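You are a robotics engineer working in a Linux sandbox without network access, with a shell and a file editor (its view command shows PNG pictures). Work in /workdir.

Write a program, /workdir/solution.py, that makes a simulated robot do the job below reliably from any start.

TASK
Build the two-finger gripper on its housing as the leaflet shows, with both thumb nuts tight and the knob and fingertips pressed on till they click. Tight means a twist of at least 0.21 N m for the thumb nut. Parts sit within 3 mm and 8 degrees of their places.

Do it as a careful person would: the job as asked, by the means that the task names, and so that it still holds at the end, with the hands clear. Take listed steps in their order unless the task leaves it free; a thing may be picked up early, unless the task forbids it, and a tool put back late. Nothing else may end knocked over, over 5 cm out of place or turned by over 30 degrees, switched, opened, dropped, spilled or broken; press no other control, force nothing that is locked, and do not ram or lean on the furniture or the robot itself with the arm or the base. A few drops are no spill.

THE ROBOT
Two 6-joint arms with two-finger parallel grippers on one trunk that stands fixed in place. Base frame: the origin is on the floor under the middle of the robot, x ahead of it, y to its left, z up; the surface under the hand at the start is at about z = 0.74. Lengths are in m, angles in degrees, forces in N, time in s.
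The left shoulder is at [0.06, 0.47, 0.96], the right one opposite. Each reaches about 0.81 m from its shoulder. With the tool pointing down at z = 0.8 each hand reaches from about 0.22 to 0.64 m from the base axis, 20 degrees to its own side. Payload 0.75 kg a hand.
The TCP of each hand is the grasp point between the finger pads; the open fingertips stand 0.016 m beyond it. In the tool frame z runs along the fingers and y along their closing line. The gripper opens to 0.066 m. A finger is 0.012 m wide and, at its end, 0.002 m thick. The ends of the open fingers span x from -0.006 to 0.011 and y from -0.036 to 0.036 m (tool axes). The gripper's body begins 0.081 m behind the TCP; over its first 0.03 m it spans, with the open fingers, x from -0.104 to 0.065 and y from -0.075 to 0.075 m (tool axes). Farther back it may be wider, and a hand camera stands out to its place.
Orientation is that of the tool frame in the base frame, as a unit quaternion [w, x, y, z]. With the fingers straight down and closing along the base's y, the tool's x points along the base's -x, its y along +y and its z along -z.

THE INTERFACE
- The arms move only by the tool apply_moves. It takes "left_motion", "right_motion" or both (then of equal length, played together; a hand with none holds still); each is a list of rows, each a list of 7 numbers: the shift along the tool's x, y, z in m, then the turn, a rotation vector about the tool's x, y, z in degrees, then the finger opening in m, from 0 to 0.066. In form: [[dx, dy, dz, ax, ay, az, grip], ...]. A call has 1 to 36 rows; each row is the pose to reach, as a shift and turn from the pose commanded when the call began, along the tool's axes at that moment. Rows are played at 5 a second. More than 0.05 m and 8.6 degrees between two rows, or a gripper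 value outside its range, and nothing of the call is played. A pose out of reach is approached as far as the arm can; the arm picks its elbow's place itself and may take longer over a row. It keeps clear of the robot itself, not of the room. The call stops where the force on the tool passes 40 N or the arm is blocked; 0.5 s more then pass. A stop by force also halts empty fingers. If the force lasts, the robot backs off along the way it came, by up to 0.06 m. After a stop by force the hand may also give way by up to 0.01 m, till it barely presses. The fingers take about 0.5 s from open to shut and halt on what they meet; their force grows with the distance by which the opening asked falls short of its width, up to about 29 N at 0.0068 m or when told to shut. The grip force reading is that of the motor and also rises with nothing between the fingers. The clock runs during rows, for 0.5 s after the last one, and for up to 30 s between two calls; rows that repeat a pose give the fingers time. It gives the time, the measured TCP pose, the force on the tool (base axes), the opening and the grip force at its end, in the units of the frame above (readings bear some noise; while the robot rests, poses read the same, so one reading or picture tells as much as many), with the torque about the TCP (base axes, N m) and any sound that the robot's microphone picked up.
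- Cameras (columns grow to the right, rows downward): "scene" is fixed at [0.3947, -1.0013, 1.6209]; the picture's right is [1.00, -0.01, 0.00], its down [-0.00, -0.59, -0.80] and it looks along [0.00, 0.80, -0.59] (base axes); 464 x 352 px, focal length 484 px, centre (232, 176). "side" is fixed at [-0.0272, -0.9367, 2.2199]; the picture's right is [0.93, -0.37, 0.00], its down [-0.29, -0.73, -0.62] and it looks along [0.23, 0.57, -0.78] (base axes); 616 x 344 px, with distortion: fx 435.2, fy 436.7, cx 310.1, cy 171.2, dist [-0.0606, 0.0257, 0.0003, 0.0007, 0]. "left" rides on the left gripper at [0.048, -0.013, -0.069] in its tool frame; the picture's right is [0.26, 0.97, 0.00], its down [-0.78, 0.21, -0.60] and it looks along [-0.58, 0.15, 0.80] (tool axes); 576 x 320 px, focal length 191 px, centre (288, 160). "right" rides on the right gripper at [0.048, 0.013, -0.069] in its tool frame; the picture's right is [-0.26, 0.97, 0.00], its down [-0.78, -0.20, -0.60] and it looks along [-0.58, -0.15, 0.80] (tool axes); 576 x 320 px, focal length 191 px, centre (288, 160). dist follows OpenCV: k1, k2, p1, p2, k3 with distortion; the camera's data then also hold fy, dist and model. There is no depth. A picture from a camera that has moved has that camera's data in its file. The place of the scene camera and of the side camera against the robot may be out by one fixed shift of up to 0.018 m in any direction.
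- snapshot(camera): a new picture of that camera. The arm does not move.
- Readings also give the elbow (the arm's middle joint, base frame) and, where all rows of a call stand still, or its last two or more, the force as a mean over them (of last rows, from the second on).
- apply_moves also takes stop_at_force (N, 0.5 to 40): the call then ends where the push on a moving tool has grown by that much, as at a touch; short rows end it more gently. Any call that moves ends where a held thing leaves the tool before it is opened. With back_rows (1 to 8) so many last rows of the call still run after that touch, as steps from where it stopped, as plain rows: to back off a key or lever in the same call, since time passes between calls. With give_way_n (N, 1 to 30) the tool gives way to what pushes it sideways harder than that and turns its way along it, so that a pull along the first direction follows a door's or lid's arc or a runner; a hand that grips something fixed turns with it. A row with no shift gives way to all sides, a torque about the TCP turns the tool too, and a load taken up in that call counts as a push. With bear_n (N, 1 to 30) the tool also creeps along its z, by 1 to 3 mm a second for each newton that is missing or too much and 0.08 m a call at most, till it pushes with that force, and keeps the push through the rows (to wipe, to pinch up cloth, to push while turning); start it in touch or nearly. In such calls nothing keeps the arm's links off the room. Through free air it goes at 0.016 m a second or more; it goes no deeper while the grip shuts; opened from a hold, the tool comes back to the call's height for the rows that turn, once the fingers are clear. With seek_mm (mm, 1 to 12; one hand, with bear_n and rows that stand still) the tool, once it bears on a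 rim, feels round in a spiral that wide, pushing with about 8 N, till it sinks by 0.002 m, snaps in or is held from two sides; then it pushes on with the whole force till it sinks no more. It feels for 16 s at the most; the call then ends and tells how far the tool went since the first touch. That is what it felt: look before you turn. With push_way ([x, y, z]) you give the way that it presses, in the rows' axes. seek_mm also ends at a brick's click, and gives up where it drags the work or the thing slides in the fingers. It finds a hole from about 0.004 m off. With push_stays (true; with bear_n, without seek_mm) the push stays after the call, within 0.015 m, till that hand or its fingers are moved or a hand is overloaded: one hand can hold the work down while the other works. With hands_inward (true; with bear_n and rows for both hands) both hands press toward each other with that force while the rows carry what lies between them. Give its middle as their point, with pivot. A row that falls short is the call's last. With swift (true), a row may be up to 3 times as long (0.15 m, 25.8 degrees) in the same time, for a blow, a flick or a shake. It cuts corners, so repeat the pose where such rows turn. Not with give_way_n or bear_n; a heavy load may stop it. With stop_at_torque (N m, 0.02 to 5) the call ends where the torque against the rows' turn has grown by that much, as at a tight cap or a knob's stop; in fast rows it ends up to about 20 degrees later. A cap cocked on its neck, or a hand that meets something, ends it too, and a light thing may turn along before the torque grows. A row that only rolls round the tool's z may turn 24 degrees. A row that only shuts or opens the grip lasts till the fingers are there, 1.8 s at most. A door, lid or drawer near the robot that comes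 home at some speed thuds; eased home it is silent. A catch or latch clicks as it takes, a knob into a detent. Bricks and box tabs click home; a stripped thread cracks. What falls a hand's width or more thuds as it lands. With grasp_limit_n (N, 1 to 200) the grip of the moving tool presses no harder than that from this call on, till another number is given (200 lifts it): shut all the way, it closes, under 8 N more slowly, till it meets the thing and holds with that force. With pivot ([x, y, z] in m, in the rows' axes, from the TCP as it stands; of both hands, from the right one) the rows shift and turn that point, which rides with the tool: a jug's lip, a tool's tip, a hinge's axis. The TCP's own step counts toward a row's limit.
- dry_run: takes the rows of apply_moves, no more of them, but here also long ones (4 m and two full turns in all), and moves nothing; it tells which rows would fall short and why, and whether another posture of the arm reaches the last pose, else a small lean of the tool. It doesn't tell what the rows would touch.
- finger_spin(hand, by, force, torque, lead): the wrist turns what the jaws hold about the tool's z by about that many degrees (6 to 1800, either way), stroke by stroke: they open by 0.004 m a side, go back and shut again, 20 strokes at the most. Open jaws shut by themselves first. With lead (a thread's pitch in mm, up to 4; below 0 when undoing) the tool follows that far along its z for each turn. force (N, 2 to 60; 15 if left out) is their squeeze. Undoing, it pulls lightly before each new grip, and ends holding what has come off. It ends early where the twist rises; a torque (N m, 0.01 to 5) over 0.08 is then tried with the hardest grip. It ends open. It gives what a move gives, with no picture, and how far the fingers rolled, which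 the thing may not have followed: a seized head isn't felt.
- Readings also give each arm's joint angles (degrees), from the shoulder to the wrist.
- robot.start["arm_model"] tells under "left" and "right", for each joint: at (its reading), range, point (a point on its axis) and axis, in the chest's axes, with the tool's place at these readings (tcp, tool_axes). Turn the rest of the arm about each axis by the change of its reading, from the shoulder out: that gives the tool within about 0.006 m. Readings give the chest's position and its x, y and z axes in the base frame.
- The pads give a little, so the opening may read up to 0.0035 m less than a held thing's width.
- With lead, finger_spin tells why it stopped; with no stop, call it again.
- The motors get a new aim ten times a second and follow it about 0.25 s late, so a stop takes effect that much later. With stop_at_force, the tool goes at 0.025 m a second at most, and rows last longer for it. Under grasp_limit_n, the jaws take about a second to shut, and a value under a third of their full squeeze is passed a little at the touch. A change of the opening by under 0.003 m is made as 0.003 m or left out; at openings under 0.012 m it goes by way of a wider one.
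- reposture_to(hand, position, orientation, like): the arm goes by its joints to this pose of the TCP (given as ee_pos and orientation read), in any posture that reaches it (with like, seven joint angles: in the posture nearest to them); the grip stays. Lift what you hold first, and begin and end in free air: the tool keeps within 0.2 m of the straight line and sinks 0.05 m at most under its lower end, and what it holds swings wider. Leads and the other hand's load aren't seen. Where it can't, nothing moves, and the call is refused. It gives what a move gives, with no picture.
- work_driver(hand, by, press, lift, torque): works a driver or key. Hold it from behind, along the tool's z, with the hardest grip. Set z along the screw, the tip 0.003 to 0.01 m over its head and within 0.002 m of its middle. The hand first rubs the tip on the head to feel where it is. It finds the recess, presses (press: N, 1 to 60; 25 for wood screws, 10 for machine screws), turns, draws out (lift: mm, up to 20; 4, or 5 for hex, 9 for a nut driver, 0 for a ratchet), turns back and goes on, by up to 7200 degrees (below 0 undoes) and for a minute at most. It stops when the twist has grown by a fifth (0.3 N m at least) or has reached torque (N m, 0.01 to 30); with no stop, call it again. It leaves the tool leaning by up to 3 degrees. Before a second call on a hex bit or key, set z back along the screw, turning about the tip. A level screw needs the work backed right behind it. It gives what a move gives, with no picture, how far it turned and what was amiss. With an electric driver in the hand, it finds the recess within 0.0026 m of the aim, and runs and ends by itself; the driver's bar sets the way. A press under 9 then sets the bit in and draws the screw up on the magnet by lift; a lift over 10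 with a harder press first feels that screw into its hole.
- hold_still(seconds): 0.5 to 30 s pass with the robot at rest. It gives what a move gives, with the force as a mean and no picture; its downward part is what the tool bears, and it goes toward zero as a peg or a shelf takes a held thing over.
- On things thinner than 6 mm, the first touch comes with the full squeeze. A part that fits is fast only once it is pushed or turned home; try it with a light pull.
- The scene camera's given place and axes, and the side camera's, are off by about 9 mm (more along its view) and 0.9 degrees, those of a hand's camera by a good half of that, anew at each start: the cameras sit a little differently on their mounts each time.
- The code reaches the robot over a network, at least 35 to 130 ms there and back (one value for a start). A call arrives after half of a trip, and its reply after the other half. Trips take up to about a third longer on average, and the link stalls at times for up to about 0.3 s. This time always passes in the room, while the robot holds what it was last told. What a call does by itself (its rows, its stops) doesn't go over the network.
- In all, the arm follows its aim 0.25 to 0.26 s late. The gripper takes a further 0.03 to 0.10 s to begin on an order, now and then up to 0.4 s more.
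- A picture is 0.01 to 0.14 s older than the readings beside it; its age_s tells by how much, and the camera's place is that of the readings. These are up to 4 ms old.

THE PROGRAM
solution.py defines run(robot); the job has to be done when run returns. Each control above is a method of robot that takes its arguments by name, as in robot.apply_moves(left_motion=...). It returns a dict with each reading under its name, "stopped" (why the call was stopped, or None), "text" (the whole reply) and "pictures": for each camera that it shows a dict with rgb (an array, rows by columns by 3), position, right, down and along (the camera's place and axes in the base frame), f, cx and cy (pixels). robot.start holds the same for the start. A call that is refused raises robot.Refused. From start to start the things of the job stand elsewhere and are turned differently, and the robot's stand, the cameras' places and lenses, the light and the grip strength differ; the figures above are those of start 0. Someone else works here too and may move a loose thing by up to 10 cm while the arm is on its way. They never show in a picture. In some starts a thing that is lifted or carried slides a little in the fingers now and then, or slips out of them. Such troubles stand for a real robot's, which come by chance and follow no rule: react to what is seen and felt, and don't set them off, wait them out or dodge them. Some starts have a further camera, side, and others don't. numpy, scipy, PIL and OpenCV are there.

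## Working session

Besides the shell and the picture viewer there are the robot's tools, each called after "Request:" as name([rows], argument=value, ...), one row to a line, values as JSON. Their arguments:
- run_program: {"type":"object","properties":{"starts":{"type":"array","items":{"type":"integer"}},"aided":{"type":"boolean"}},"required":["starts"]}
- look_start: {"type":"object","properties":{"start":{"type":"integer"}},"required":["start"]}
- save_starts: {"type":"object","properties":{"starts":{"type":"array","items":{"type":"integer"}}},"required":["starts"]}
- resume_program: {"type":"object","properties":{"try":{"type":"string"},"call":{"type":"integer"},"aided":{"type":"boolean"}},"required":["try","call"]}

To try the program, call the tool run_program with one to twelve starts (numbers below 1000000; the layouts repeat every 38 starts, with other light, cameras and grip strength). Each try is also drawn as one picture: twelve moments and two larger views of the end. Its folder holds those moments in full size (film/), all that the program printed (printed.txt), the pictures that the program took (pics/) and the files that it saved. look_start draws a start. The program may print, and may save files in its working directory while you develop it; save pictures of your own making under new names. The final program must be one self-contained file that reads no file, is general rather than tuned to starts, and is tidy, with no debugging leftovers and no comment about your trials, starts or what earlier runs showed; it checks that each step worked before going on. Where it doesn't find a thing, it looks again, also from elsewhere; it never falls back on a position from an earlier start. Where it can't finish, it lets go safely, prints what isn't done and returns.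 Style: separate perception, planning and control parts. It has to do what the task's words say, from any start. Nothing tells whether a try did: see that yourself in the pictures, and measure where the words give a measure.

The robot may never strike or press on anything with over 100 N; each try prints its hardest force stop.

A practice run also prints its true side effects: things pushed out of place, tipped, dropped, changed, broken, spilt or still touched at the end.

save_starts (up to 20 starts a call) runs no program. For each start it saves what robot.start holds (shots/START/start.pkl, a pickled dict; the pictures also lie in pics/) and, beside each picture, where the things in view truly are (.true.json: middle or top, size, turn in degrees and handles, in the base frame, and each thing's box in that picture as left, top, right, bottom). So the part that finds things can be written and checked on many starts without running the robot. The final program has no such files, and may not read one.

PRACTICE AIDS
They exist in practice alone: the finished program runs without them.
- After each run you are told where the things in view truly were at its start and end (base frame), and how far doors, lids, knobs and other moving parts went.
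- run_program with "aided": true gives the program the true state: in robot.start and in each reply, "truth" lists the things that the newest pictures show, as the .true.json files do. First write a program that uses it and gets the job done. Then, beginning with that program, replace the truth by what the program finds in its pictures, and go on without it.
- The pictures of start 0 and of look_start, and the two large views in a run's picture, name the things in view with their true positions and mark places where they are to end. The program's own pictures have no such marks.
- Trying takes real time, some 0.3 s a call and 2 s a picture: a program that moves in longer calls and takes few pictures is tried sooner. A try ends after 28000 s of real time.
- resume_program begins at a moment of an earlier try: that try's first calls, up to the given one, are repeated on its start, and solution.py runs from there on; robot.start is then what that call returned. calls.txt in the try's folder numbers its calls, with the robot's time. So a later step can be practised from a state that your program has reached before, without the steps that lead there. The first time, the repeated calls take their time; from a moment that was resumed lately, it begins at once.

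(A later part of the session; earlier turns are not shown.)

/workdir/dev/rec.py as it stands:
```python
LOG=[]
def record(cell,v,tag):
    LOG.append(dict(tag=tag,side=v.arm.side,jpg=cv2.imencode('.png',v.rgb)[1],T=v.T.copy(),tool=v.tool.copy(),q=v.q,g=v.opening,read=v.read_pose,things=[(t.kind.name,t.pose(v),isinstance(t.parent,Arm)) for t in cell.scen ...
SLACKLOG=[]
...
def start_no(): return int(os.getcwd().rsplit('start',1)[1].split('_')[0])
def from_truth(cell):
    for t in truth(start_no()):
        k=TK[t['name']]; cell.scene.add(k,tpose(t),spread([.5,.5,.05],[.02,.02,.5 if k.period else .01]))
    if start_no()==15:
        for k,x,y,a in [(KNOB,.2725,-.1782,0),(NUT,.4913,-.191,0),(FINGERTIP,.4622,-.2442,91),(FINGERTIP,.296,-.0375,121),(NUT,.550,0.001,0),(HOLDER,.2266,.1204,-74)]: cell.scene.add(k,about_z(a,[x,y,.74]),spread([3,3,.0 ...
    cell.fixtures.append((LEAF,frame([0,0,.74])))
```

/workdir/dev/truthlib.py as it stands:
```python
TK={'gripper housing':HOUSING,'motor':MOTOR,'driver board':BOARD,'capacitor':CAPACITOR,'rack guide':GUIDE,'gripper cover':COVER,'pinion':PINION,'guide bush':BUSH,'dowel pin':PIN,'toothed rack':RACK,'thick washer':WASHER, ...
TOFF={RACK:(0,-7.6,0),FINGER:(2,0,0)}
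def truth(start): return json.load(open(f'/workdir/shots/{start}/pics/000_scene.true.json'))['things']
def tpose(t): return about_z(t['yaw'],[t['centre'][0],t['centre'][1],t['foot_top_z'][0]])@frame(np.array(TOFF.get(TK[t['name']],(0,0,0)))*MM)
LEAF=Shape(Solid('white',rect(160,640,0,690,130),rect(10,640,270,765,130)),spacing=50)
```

```bash
cd /workdir && ls -la . src dev runs | head -120 && wc -l src/* dev/j1.py dev/r1.py dev/rec.py dev/truthlib.py solution.py
```

```text
.:
total 108
drwxr-xr-x  9 agent agent  4096 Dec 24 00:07 .
drwxr-xr-x 22 root  root   4096 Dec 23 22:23 ..
drwxr-xr-x  2 agent agent  4096 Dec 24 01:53 dev
drwxr-xr-x  2 agent agent  4096 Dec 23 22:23 pics
drwxr-xr-x 25 agent agent  4096 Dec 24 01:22 runs
drwxr-xr-x 30 agent agent  4096 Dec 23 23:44 shots
-rw-r--r--  1 agent agent 72084 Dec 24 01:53 solution.py
drwxr-xr-x  2 agent agent  4096 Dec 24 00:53 src
drwxr-xr-x  3 agent agent  4096 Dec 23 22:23 start0
drwxr-xr-x  2 agent agent  4096 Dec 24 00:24 v

dev:
total 828576
drwxr-xr-x 2 agent agent      4096 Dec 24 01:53 .
drwxr-xr-x 9 agent agent      4096 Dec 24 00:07 ..
-rw-r--r-- 1 agent agent 282544177 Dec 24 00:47 S15.pkl
-rw-r--r-- 1 agent agent 282570150 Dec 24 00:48 S15b.pkl
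-rw-r--r-- 1 agent agent 282570187 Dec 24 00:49 S15c.pkl
-rw-r--r-- 1 agent agent      4664 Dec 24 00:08 ba.py
-rw-r--r-- 1 agent agent    556821 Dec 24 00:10 ba1.pkl
-rw-r--r-- 1 agent agent      5594 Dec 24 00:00 base.py
-rw-r--r-- 1 agent agent       753 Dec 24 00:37 crop.py
-rw-r--r-- 1 agent agent      1031 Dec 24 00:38 devlib.py
-rw-r--r-- 1 agent agent       177 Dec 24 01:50 e2.py
-rw-r--r-- 1 agent agent      4877 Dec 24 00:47 env.py
-rw-r--r-- 1 agent agent      9740 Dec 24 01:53 j1.py
-rw-r--r-- 1 agent agent       103 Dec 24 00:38 kinds.py
-rw-r--r-- 1 agent agent       804 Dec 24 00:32 look.py
-rw-r--r-- 1 agent agent       750 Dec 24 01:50 lv.py
-rwxr-xr-x 1 agent agent       176 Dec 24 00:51 mk.sh
-rw-r--r-- 1 agent agent      6415 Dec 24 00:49 models.py
-rw-r--r-- 1 agent agent      1018 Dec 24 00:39 mont.py
-rw-r--r-- 1 agent agent      3540 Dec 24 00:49 params.json
-rw-r--r-- 1 agent agent      1694 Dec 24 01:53 r1.py
-rw-r--r-- 1 agent agent      1245 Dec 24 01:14 r2.py
-rw-r--r-- 1 agent agent      1073 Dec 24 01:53 rec.py
-rw-r--r-- 1 agent agent       575 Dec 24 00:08 t1.py
-rw-r--r-- 1 agent agent       275 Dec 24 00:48 t10.py
-rw-r--r-- 1 agent agent      1236 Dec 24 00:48 t11.py
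-rw-r--r-- 1 agent agent      1421 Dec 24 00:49 t12.py
-rw-r--r-- 1 agent agent       779 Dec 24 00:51 t13.py
-rw-r--r-- 1 agent agent       890 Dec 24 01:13 t14.py
-rw-r--r-- 1 agent agent       518 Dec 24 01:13 t15.py
-rw-r--r-- 1 agent agent       279 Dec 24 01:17 t16.py
-rw-r--r-- 1 agent agent      1192 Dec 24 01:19 t17.py
-rw-r--r-- 1 agent agent       637 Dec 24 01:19 t18.py
-rw-r--r-- 1 agent agent       792 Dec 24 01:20 t19.py
-rw-r--r-- 1 agent agent       417 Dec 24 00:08 t2.py
-rw-r--r-- 1 agent agent      1065 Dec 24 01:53 t20.py
-rw-r--r-- 1 agent agent       254 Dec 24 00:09 t3.py
-rw-r--r-- 1 agent agent      2524 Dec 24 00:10 t4.py
-rw-r--r-- 1 agent agent       971 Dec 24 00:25 t5.py
-rw-r--r-- 1 agent agent      2851 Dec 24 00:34 t6.py
-rw-r--r-- 1 agent agent      1081 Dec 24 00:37 t7.py
-rw-r--r-- 1 agent agent      1490 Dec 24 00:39 t8.py
-rw-r--r-- 1 agent agent       578 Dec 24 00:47 t9.py
-rw-r--r-- 1 agent agent       650 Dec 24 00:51 truthlib.py
-rw-r--r-- 1 agent agent      4155 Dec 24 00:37 v0.py
-rw-r--r-- 1 agent agent      3877 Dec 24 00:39 x0.py
-rw-r--r-- 1 agent agent       646 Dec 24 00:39 x1.py

runs:
total 100
drwxr-xr-x 25 agent agent 4096 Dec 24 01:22 .
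drwxr-xr-x  9 agent agent 4096 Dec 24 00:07 ..
drwxr-xr-x  3 agent agent 4096 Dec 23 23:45 003_start7
drwxr-xr-x  4 agent agent 4096 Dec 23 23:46 004_start0
drwxr-xr-x  4 agent agent 4096 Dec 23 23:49 005_start0
drwxr-xr-x  4 agent agent 4096 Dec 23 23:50 006_start0
drwxr-xr-x  4 agent agent 4096 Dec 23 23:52 007_start15
drwxr-xr-x  4 agent agent 4096 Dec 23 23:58 008_start15
drwxr-xr-x  4 agent agent 4096 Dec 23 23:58 008_start4
drwxr-xr-x  4 agent agent 4096 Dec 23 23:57 008_start7
drwxr-xr-x  4 agent agent 4096 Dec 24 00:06 009_start10
drwxr-xr-x  4 agent agent 4096 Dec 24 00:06 009_start15
drwxr-xr-x  4 agent agent 4096 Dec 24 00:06 009_start4
drwxr-xr-x  4 agent agent 4096 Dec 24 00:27 010_start15
drwxr-xr-x  4 agent agent 4096 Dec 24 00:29 011_start15
drwxr-xr-x  4 agent agent 4096 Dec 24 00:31 012_start15
drwxr-xr-x  4 agent agent 4096 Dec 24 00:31 012_start4
drwxr-xr-x  4 agent agent 4096 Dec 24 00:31 012_start7
drwxr-xr-x  4 agent agent 4096 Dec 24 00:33 013_start15
drwxr-xr-x  4 agent agent 4096 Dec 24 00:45 014_start15
drwxr-xr-x  4 agent agent 4096 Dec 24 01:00 015_start15
drwxr-xr-x  4 agent agent 4096 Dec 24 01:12 016_start15
drwxr-xr-x  4 agent agent 4096 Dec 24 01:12 016_start4
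drwxr-xr-x  4 agent agent 4096 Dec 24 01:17 017_start15
drwxr-xr-x  4 agent agent 4096 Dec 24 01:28 018_start15

src:
total 84
drwxr-xr-x 2 agent agent  4096 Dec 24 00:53 .
drwxr-xr-x 9 agent agent  4096 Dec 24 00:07 ..
-rw-r--r-- 1 agent agent  1936 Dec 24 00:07 a_geometry.py
-rw-r--r-- 1 agent agent  7022 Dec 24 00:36 b_shapes.py
-rw-r--r-- 1 agent agent  2119 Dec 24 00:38 c_hand.py
-rw-r--r-- 1 agent agent  5635 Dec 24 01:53 c_parts.py
-rw-r--r-- 1 agent agent  3218 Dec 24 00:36 d_kinematics.py
-rw-r--r-- 1 agent agent 17136 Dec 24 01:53 e_vision.py
-rw-r--r-- 1 agent agent  4954 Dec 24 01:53 g_planning.py
-rw-r--r-- 1 agent agent  6436 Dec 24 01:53 g_planning2.py
-rw-r--r-- 1 agent agent  9440 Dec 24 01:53 h_control.py
    75 src/a_geometry.py
   132 src/b_shapes.py
    48 src/c_hand.py
    90 src/c_parts.py
    77 src/d_kinematics.py
   333 src/e_vision.py
    94 src/g_planning.py
   135 src/g_planning2.py
   187 src/h_control.py
   209 dev/j1.py
    26 dev/r1.py
    13 dev/rec.py
     5 dev/truthlib.py
  1443 solution.py
  2867 total
```

```bash
cd /workdir && cat dev/j1.py dev/r1.py dev/rec.py dev/truthlib.py dev/devlib.py dev/mk.sh
```

```text
class Cell:
    """The robot's arms and what is known of the things before it."""

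    def __init__(self, robot):
        self.arms = {side: Arm(robot, side) for side in SHOULDERS}
        self.scene = Scene(list(self.arms.values()))
        self.fixtures = [(PLATFORM, frame(TABLE * UP))]
        self.parked = set()
        for arm in self.arms.values():
            arm.anchor()

    def obstacles(self, but=()):
        return Obstacles(self.fixtures + [(t.shape, t.pose()) for t in self.scene.things
                                          if t not in but and not t.lost and not isinstance(t.parent, Arm)])

    def see(self, arm, things=None, tag=''):
        view = arm.look()
        T0 = view.T.copy()
        fits = self.scene.observe(view, things)
        print('  see', tag, mmdeg(twist_between(T0, view.T, T0[:3, 3])), ' '.join('%s %.2f' % (t.kind.name[:5] if isinstance(t, Thing) else t, f.quality) for t, f in fits.items() if f.seen > 5))
        record(self, view, tag)
        return fits

    def outline(self, arm):
        points, margins = hand_points(arm.grip)
        for thing in self.scene.things:
            if thing.parent is arm:
                load = carry(thing.local, thing.shape.points[::7])
                points, margins = np.vstack([points, load]), np.r_[margins, np.zeros(len(load))]
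        return points, margins

    def travel(self, arm, goal, opening=None):
        if opening is not None:
            arm.grip = opening
        route = plan_route(arm.side, arm.pose(), goal, self.obstacles(), *self.outline(arm))
        if route is None:
            raise Setback("no free way for the hand")
        self.parked.discard(arm)
        if not arm.follow([q - arm.offsets for q in route], swift=True, rest=2):
            print('travel stopped', arm.reply['text'][-300:])

    def park(self, arm):
        if arm not in self.parked:
            self.travel(arm, frame([0.30, SHOULDERS[arm.side][1], 1.03], leaning(0, 10)))
            self.parked.add(arm)

    def use(self, side):
        """The arm of that side, once the other is out of its way."""
        for arm in self.arms.values():
            if arm.side != side:
                self.park(arm)
        return self.arms[side]

    def align(self, arm, goal, point, allowed, tag='', tries=4):
        """Looks and trims until the tool is at the pose that goal() gives."""
        for k in range(tries):
            self.see(arm, tag=tag)
            error = arm.error(goal(), point)
            print('  align', tag, mmdeg(error))
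            if (np.abs(error) < allowed).all():
                return True
            arm.settle(goal(), 0.7 * allowed, point)
            if np.abs(error[:3]).max() < 1.5 * MM:
                break
        print('  aligned', mmdeg(arm.error(goal(), point)))
        return False


class Setback(Exception):
    """A step did not go as planned."""


NUDGES = [(0, 0), (0, 0), (0.7, 0), (0, 0.7), (-0.7, 0), (0, -0.7)]


class Job:
    def __init__(self, cell):
        self.cell, self.scene = cell, cell.scene

    def take(self, part, plan):
        cell, hold = self.cell, plan.hold
        arm = cell.use(plan.side)
        part.local = part.local @ inverse(part.pose()) @ plan.start

        def goal(height):
            return lambda: raised(part.pose() @ hold.local, height)

        cell.travel(arm, goal(HOVER)(), hold.opening(8 * MM))
        cell.see(arm, tag='hover')
        arm.glide(goal(HOVER - 10 * MM)())
        arm.glide(goal(4 * MM)(), grip=hold.opening(6 * MM))
        cell.see(arm, tag='near')
        arm.step(goal(0)())
        arm.settle(goal(0)(), spread([0.8, 0.8, 1.0], 1.0))
        arm.set_grip(0, hold.grip.force)
        print('  closed', round(arm.opening * 1e3, 1), arm.reply[arm.side + '_grip_force'], mmdeg(arm.error(goal(0)(), PAD)))
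        self.scene.hand_over(part, arm)
        self.centre(part, hold)
        arm.slack.loosen(1)
        before = part.local.copy()
        arm.glide(raised(arm.pose(), HOVER))
        cell.see(arm, tag='lifted')
        print('  in hand', mmdeg(twist_between(before, part.local, PAD)), 'opening', round(arm.opening * 1e3, 1))
        return arm

    def centre(self, part, hold):
        """The closing fingers have drawn the part to their middle."""
        pad = carry(part.local @ hold.local, PAD)
        part.local = frame([0, -pad[1], 0]) @ part.local
        self.scene.loosen(part, spread([0.4, 0.4, 0.3], [0.7, 1.0, 1.0 if part.kind.period else 0.01]))

    def fit(self, part, seat, plan, arm):
        cell = self.cell
        variant = raised(inverse(self.housing.pose()) @ plan.goal, -seat.release)

        def goal(height):
            return lambda: self.housing.pose() @ raised(variant, height) @ inverse(part.local)

        foot = part.local[:3, 3]
        before = part.local.copy()
        cell.travel(arm, goal(seat.entry + 16 * MM)())
        cell.see(arm, tag='over')
        press = 26 if seat.kind in (KNOB, FINGERTIP) else 5
        for attempt in range(6):
            if not attempt:
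                arm.step(goal(seat.entry + 11 * MM)())
            arm.step(goal(seat.entry + 7 * MM)())
            cell.see(arm, tag='entry')
            offset = frame(np.r_[NUDGES[attempt], 0] * MM)
            for h in (4, 2):
                arm.step(offset @ goal(seat.entry + h * MM)())
            arm.settle(offset @ goal(seat.entry + 2 * MM)(), spread([0.5, 0.5, 1.3], 0.7), foot)
            print('  entry', mmdeg(arm.error(offset @ goal(seat.entry + 2 * MM)(), foot)))
            height = self.lower(arm, offset @ goal(0)(), foot, press, seat.release or -20 * MM)
            cell.see(arm, tag='down')
            e = twist_between(self.housing.pose() @ variant, part.pose(), part.pose()[:3, 3])
            print('  DOWN', seat.kind.name, mmdeg(e), 'tool', mmdeg(np.r_[e[:3] @ leaning(yaw_of(arm.pose() @ TOOL_DOWN), 0), 0, 0, 0])[:2])
            if height < seat.entry - 4 * MM or seat.kind is NUT:
                break
            arm.glide(raised(arm.pose(), 12 * MM), free=False)
        HOOK(self, arm, part, seat, goal)
        arm.set_grip(plan.hold.opening(2.5 * MM))
        arm.slack.loosen(1)
        self.scene.put(part, self.housing, variant, spread([0.3, 0.3, 2], [0.5, 0.5, 1 if part.kind.period else 0.01]))
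        arm.glide(raised(arm.pose(), HOVER))
        fits = cell.see(arm, tag='left')
        print('  SEATED', seat.kind.name, mmdeg(twist_between(variant, part.local, variant[:3, 3])), '%.2f' % fits[part].quality if part in fits else '')

    def lower(self, arm, seated, point, push, lowest):
        wanted = height = -arm.error(seated, point)[2]
        out, idle = [], min(arm.force[2] + 1, 2)
        while height > lowest and height - wanted < (5 + push / 1.5) * MM and not (height - wanted > 3 * MM and arm.force[2] > idle + push):
            wanted = min(wanted, height) - 2.5 * MM
            ok = arm.step(raised(seated, wanted), free=False)
            e = arm.error(seated, point)
            height = -e[2]
            out.append('%.1f/%.0f(%.1f,%.1f)%.0f' % (height * 1e3, (height - wanted) * 1e3, -e[0] * 1e3, -e[1] * 1e3, arm.force[2]) + sound(arm.reply))
            if not ok:
                print(arm.reply['text'][-300:])
                break
        print('  lower', ' '.join(out if len(out) < 12 else out[:3] + ['..'] + out[-8:]))
        if height > lowest:
            arm.step(raised(seated, height - 1 * MM), free=False)
        return height

    def install(self, seat):
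        parts = [t for t in self.scene.things if t.kind is seat.kind and t.parent is None]
        goals = alike(seat.kind, self.housing.pose() @ raised(seat.local, seat.release))
        plans = [(plan_transfer(seat.kind, alike(seat.kind, p.pose()), goals, seat.entry + 16 * MM, self.cell.obstacles([p])), p) for p in parts]
        plans = [p for p in plans if p[0]]
        if not plans:
            plan, part = self.restage(seat, parts, goals)
        else:
            plan, part = min(plans, key=lambda p: p[0].cost)
        print('INSTALL', seat.kind.name, plan.side, 'lean', plan.hold.lean, 'w', plan.hold.width, 'cost %.1f' % plan.cost)
        arm = self.take(part, plan)
        self.fit(part, seat, plan, arm)

    def restage(self, seat, parts, goals):
        """Stands a part on a free spot from which it can be taken to its seat."""
        best = None
        for part in parts:
            obstacles = self.cell.obstacles([part])
            spots = free_spots(part.kind, obstacles)
            found = plan_staging(part.kind, alike(part.kind, part.pose()), spots, goals, seat.entry + 16 * MM, obstacles)
            if found and (not best or found[0] < best[0]):
                best = *found, part
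        _, first, second, part = best
        print('RESTAGE', part.kind.name, first.side, first.hold.lean, first.goal[:3, 3], yaw_of(first.goal), second.side, second.hold.lean)
        arm = self.take(part, first)
        self.set_down(part, first, arm)
        return plan_transfer(seat.kind, alike(seat.kind, part.pose()), goals, seat.entry + 16 * MM, self.cell.obstacles([part])), part

    def set_down(self, part, plan, arm):
        def goal(height):
            return raised(plan.goal, height) @ inverse(part.local)

        self.cell.travel(arm, goal(HOVER))
        self.cell.see(arm, tag='spot')
        arm.glide(goal(4 * MM))
        self.lower(arm, goal(0), part.local[:3, 3], 3, -6 * MM)
        arm.set_grip(plan.hold.opening(5 * MM))
        arm.slack.loosen(1)
        pose = part.pose()
        self.scene.put(part, None, about_z(yaw_of(pose), [*pose[:2, 3], TABLE]), spread([1.5, 1.5, 0.05], [0.02, 0.02, 2 if part.kind.period else 0.01]))
        arm.glide(raised(arm.pose(), HOVER))
        self.cell.see(arm, tag='stood')
def HOOK(job,arm,part,seat,goal):
    if seat.kind is MOTOR:
        a0=arm.aim.copy(); P0=arm.pose(); w=np.radians(arm.q[0]); Rz=turn(UP*w)
        for d in ((1,0,0),(0,1,0)):
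            out=[]
            for k in (0,2,4,6,0,-2,-4,-6,0):
                T=frame(Rz@d*k*MM)@forward(arm.side,a0); arm.play([backward(arm.side,T)]*3)
                out.append('%d:%.1f/%.1fN'%(k,(arm.pose()[:3,3]-P0[:3,3])@Rz@d*1e3,arm.force@Rz@d))
            print('  stiff',d,' '.join(out))
    if seat.kind is NUT:
        for k in range(4):
            r=arm.robot.finger_spin(hand=arm.side,by=720,lead=1.25,torque=0.25); arm.read(r); arm.aim=arm.q.copy()
            print('  spin',sound(r),[k for k in r if not k.startswith(('left_','right_'))],mmdeg(arm.error(goal(0)(),np.zeros(3))),arm.opening,r['time'])
            job.scene.put(part,job.housing,raised(seat.local,.003),spread([.3,.3,3],[.5,.5,.01])); job.cell.see(arm,tag='spun'); print('  nut z',part.local[2,3]*1e3)
            if r['stopped'] or 'rise' in r['text'] or 'tight' in r['text']: break
def run(robot):
    cell=Cell(robot); from_truth(cell); job=Job(cell); job.housing=[t for t in cell.scene.things if t.kind is HOUSING][0]
    try:
        for side in('right','left'):
            arm=cell.use(side); c=job.housing.pose()[:3,3]; s=SHOULDERS[side]; h=np.degrees(np.arctan2(*(c-s)[1::-1]))
            for dh,back,z in((0,.04,.94),(50,.03,.92),(-50,.03,.90)):
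                R=leaning(h+dh,10); cell.travel(arm,frame(np.r_[c[:2],z]+back*R[:,0]*[1,1,0],R),.066); cell.see(arm,[job.housing],'cal')
        for seat in SEATS: job.install(seat)
    except Exception:
        import traceback; print(traceback.format_exc())
    savelog()
LOG=[]
def record(cell,v,tag):
    LOG.append(dict(tag=tag,side=v.arm.side,jpg=cv2.imencode('.png',v.rgb)[1],T=v.T.copy(),tool=v.tool.copy(),q=v.q,g=v.opening,read=v.read_pose,things=[(t.kind.name,t.pose(v),isinstance(t.parent,Arm)) for t in cell.scene.things if not t.lost]))
SLACKLOG=[]
def savelog(): pickle.dump(SLACKLOG,open('slack.pkl','wb')); pickle.dump(LOG,open('log.pkl','wb'))
def sound(r): return ' '.join(l for l in r['text'].split('\n') if not l.startswith(('time','left_','right_','chest')))
def start_no(): return int(os.getcwd().rsplit('start',1)[1].split('_')[0])
def from_truth(cell):
    for t in truth(start_no()):
        k=TK[t['name']]; cell.scene.add(k,tpose(t),spread([.5,.5,.05],[.02,.02,.5 if k.period else .01]))
    if start_no()==15:
        for k,x,y,a in [(KNOB,.2725,-.1782,0),(NUT,.4913,-.191,0),(FINGERTIP,.4622,-.2442,91),(FINGERTIP,.296,-.0375,121),(NUT,.550,0.001,0),(HOLDER,.2266,.1204,-74)]: cell.scene.add(k,about_z(a,[x,y,.74]),spread([3,3,.05],[.02,.02,5 if k.period else .01]))
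    cell.fixtures.append((LEAF,frame([0,0,.74])))
TK={'gripper housing':HOUSING,'motor':MOTOR,'driver board':BOARD,'capacitor':CAPACITOR,'rack guide':GUIDE,'gripper cover':COVER,'pinion':PINION,'guide bush':BUSH,'dowel pin':PIN,'toothed rack':RACK,'thick washer':WASHER,'gripper finger':FINGER,'pinion knob':KNOB,'thumb nut':NUT}
TOFF={RACK:(0,-7.6,0),FINGER:(2,0,0)}
def truth(start): return json.load(open(f'/workdir/shots/{start}/pics/000_scene.true.json'))['things']
def tpose(t): return about_z(t['yaw'],[t['centre'][0],t['centre'][1],t['foot_top_z'][0]])@frame(np.array(TOFF.get(TK[t['name']],(0,0,0)))*MM)
LEAF=Shape(Solid('white',rect(160,640,0,690,130),rect(10,640,270,765,130)),spacing=50)
import pickle,os,sys,time,builtins,json
np.set_printoptions(precision=2,suppress=True,linewidth=170)
_f=None
def print(*a,**k):
    global _f
    if _f is None: _f=open('log.txt','w') if os.path.exists('.link') else sys.stdout
    builtins.print(*a,**k,file=_f,flush=True)
def mmdeg(x): return np.r_[x[:3]*1e3,np.degrees(x[3:])]
def overlay(view,bodies,S=2,roi=None,gamma=0.8,col=(255,0,255)):
    im=(255*np.clip(view.rgb/np.percentile(view.rgb,97),0,1)**gamma).astype(np.uint8); h,w=im.shape[:2]
    x0,y0,x1,y1=roi or (0,0,w,h)
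    im=cv2.warpAffine(im,np.array([[S,0,-S*x0+(S-1)/2],[0,S,-S*y0+(S-1)/2]],float),(int((x1-x0)*S),int((y1-y0)*S)),flags=cv2.INTER_CUBIC)
    for k,(sh,T) in enumerate(bodies):
        idx=visible_samples(view,sh,T,bodies[:k]+bodies[k+1:])
        if not len(idx): continue
        uv=(view.project(carry(T,sh.points[idx]))-[x0,y0])*S+(S-1)/2
        if S<3: uv=uv[::2]
        for u in uv: cv2.circle(im,(int(round(u[0]*16)),int(round(u[1]*16))),8 if S<5 else 14,col,-1,cv2.LINE_AA,4)
    return im
#!/bin/bash
# usage: mk.sh files... -> solution.py
cd /workdir; cat src/[a-h]*.py dev/devlib.py "$@" > solution.py; python3 -c "compile(open('solution.py').read(),'s','exec')"
```

Request:
run_program(starts=[15])

```text
start 15: the program ran to its end; ended at 50 s after 40 calls; force stops 0; side effects: gripper driver is still touched; gripper driver does not stay where it was left; picture: runs/019_start15/film.png
truly, at the start (base frame, m): gripper housing middle [0.396, 0.038, 0.792], turned -90.0 degrees; motor middle [0.288, 0.251, 0.772], turned -118.0 degrees; driver board middle [0.36, 0.454, 0.756], turned -9.0 degrees; capacitor middle [0.199, 0.27, 0.756], turned -19.0 degrees; rack guide middle [0.333, 0.349, 0.755], turned -9.0 degrees; gripper cover middle [0.479, 0.238, 0.744], turned -98.0 degrees; pinion middle [0.395, 0.205, 0.76], turned 32.0 degrees; guide bush middle [0.494, 0.038, 0.748], turned 177.0 degrees; dowel pin middle [0.28, -0.113, 0.753], turned -48.0 degrees; toothed rack middle [0.251, -0.041, 0.76], turned 89.0 degrees; thick washer middle [0.233, 0.099, 0.766], turned -74.0 degrees; gripper finger middle [0.196, -0.106, 0.772], turned -82.0 degrees; dowel pin middle [0.315, 0.057, 0.753], turned 16.0 degrees; toothed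 rack middle [0.412, -0.12, 0.76], turned -154.0 degrees; thick washer middle [0.246, 0.055, 0.766], turned -74.0 degrees; gripper finger middle [0.561, -0.343, 0.772], turned 4.0 degrees
truly, at the end (base frame, m): gripper housing middle [0.396, 0.038, 0.792], turned -90.0 degrees; motor middle [0.288, 0.251, 0.772], turned -118.0 degrees; driver board middle [0.397, 0.068, 0.809], turned -90.0 degrees; capacitor middle [0.199, 0.27, 0.756], turned -19.0 degrees; rack guide middle [0.333, 0.349, 0.755], turned -9.0 degrees; gripper cover middle [0.479, 0.238, 0.744], turned -98.0 degrees; pinion middle [0.395, 0.205, 0.76], turned 32.0 degrees; guide bush middle [0.494, 0.038, 0.748], turned 177.0 degrees; dowel pin middle [0.28, -0.113, 0.753], turned -48.0 degrees; toothed rack middle [0.251, -0.041, 0.76], turned 89.0 degrees; thick washer middle [0.233, 0.099, 0.766], turned -74.0 degrees; gripper finger middle [0.196, -0.106, 0.772], turned -82.0 degrees; dowel pin middle [0.315, 0.057, 0.753], turned 16.0 degrees; toothed rack middle [0.412, -0.12, 0.76], turned -154.0 degrees; thick washer middle [0.246, 0.055, 0.766], turned -74.0 degrees; gripper finger middle [0.561, -0.343, 0.772], turned 4.0 degrees
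```

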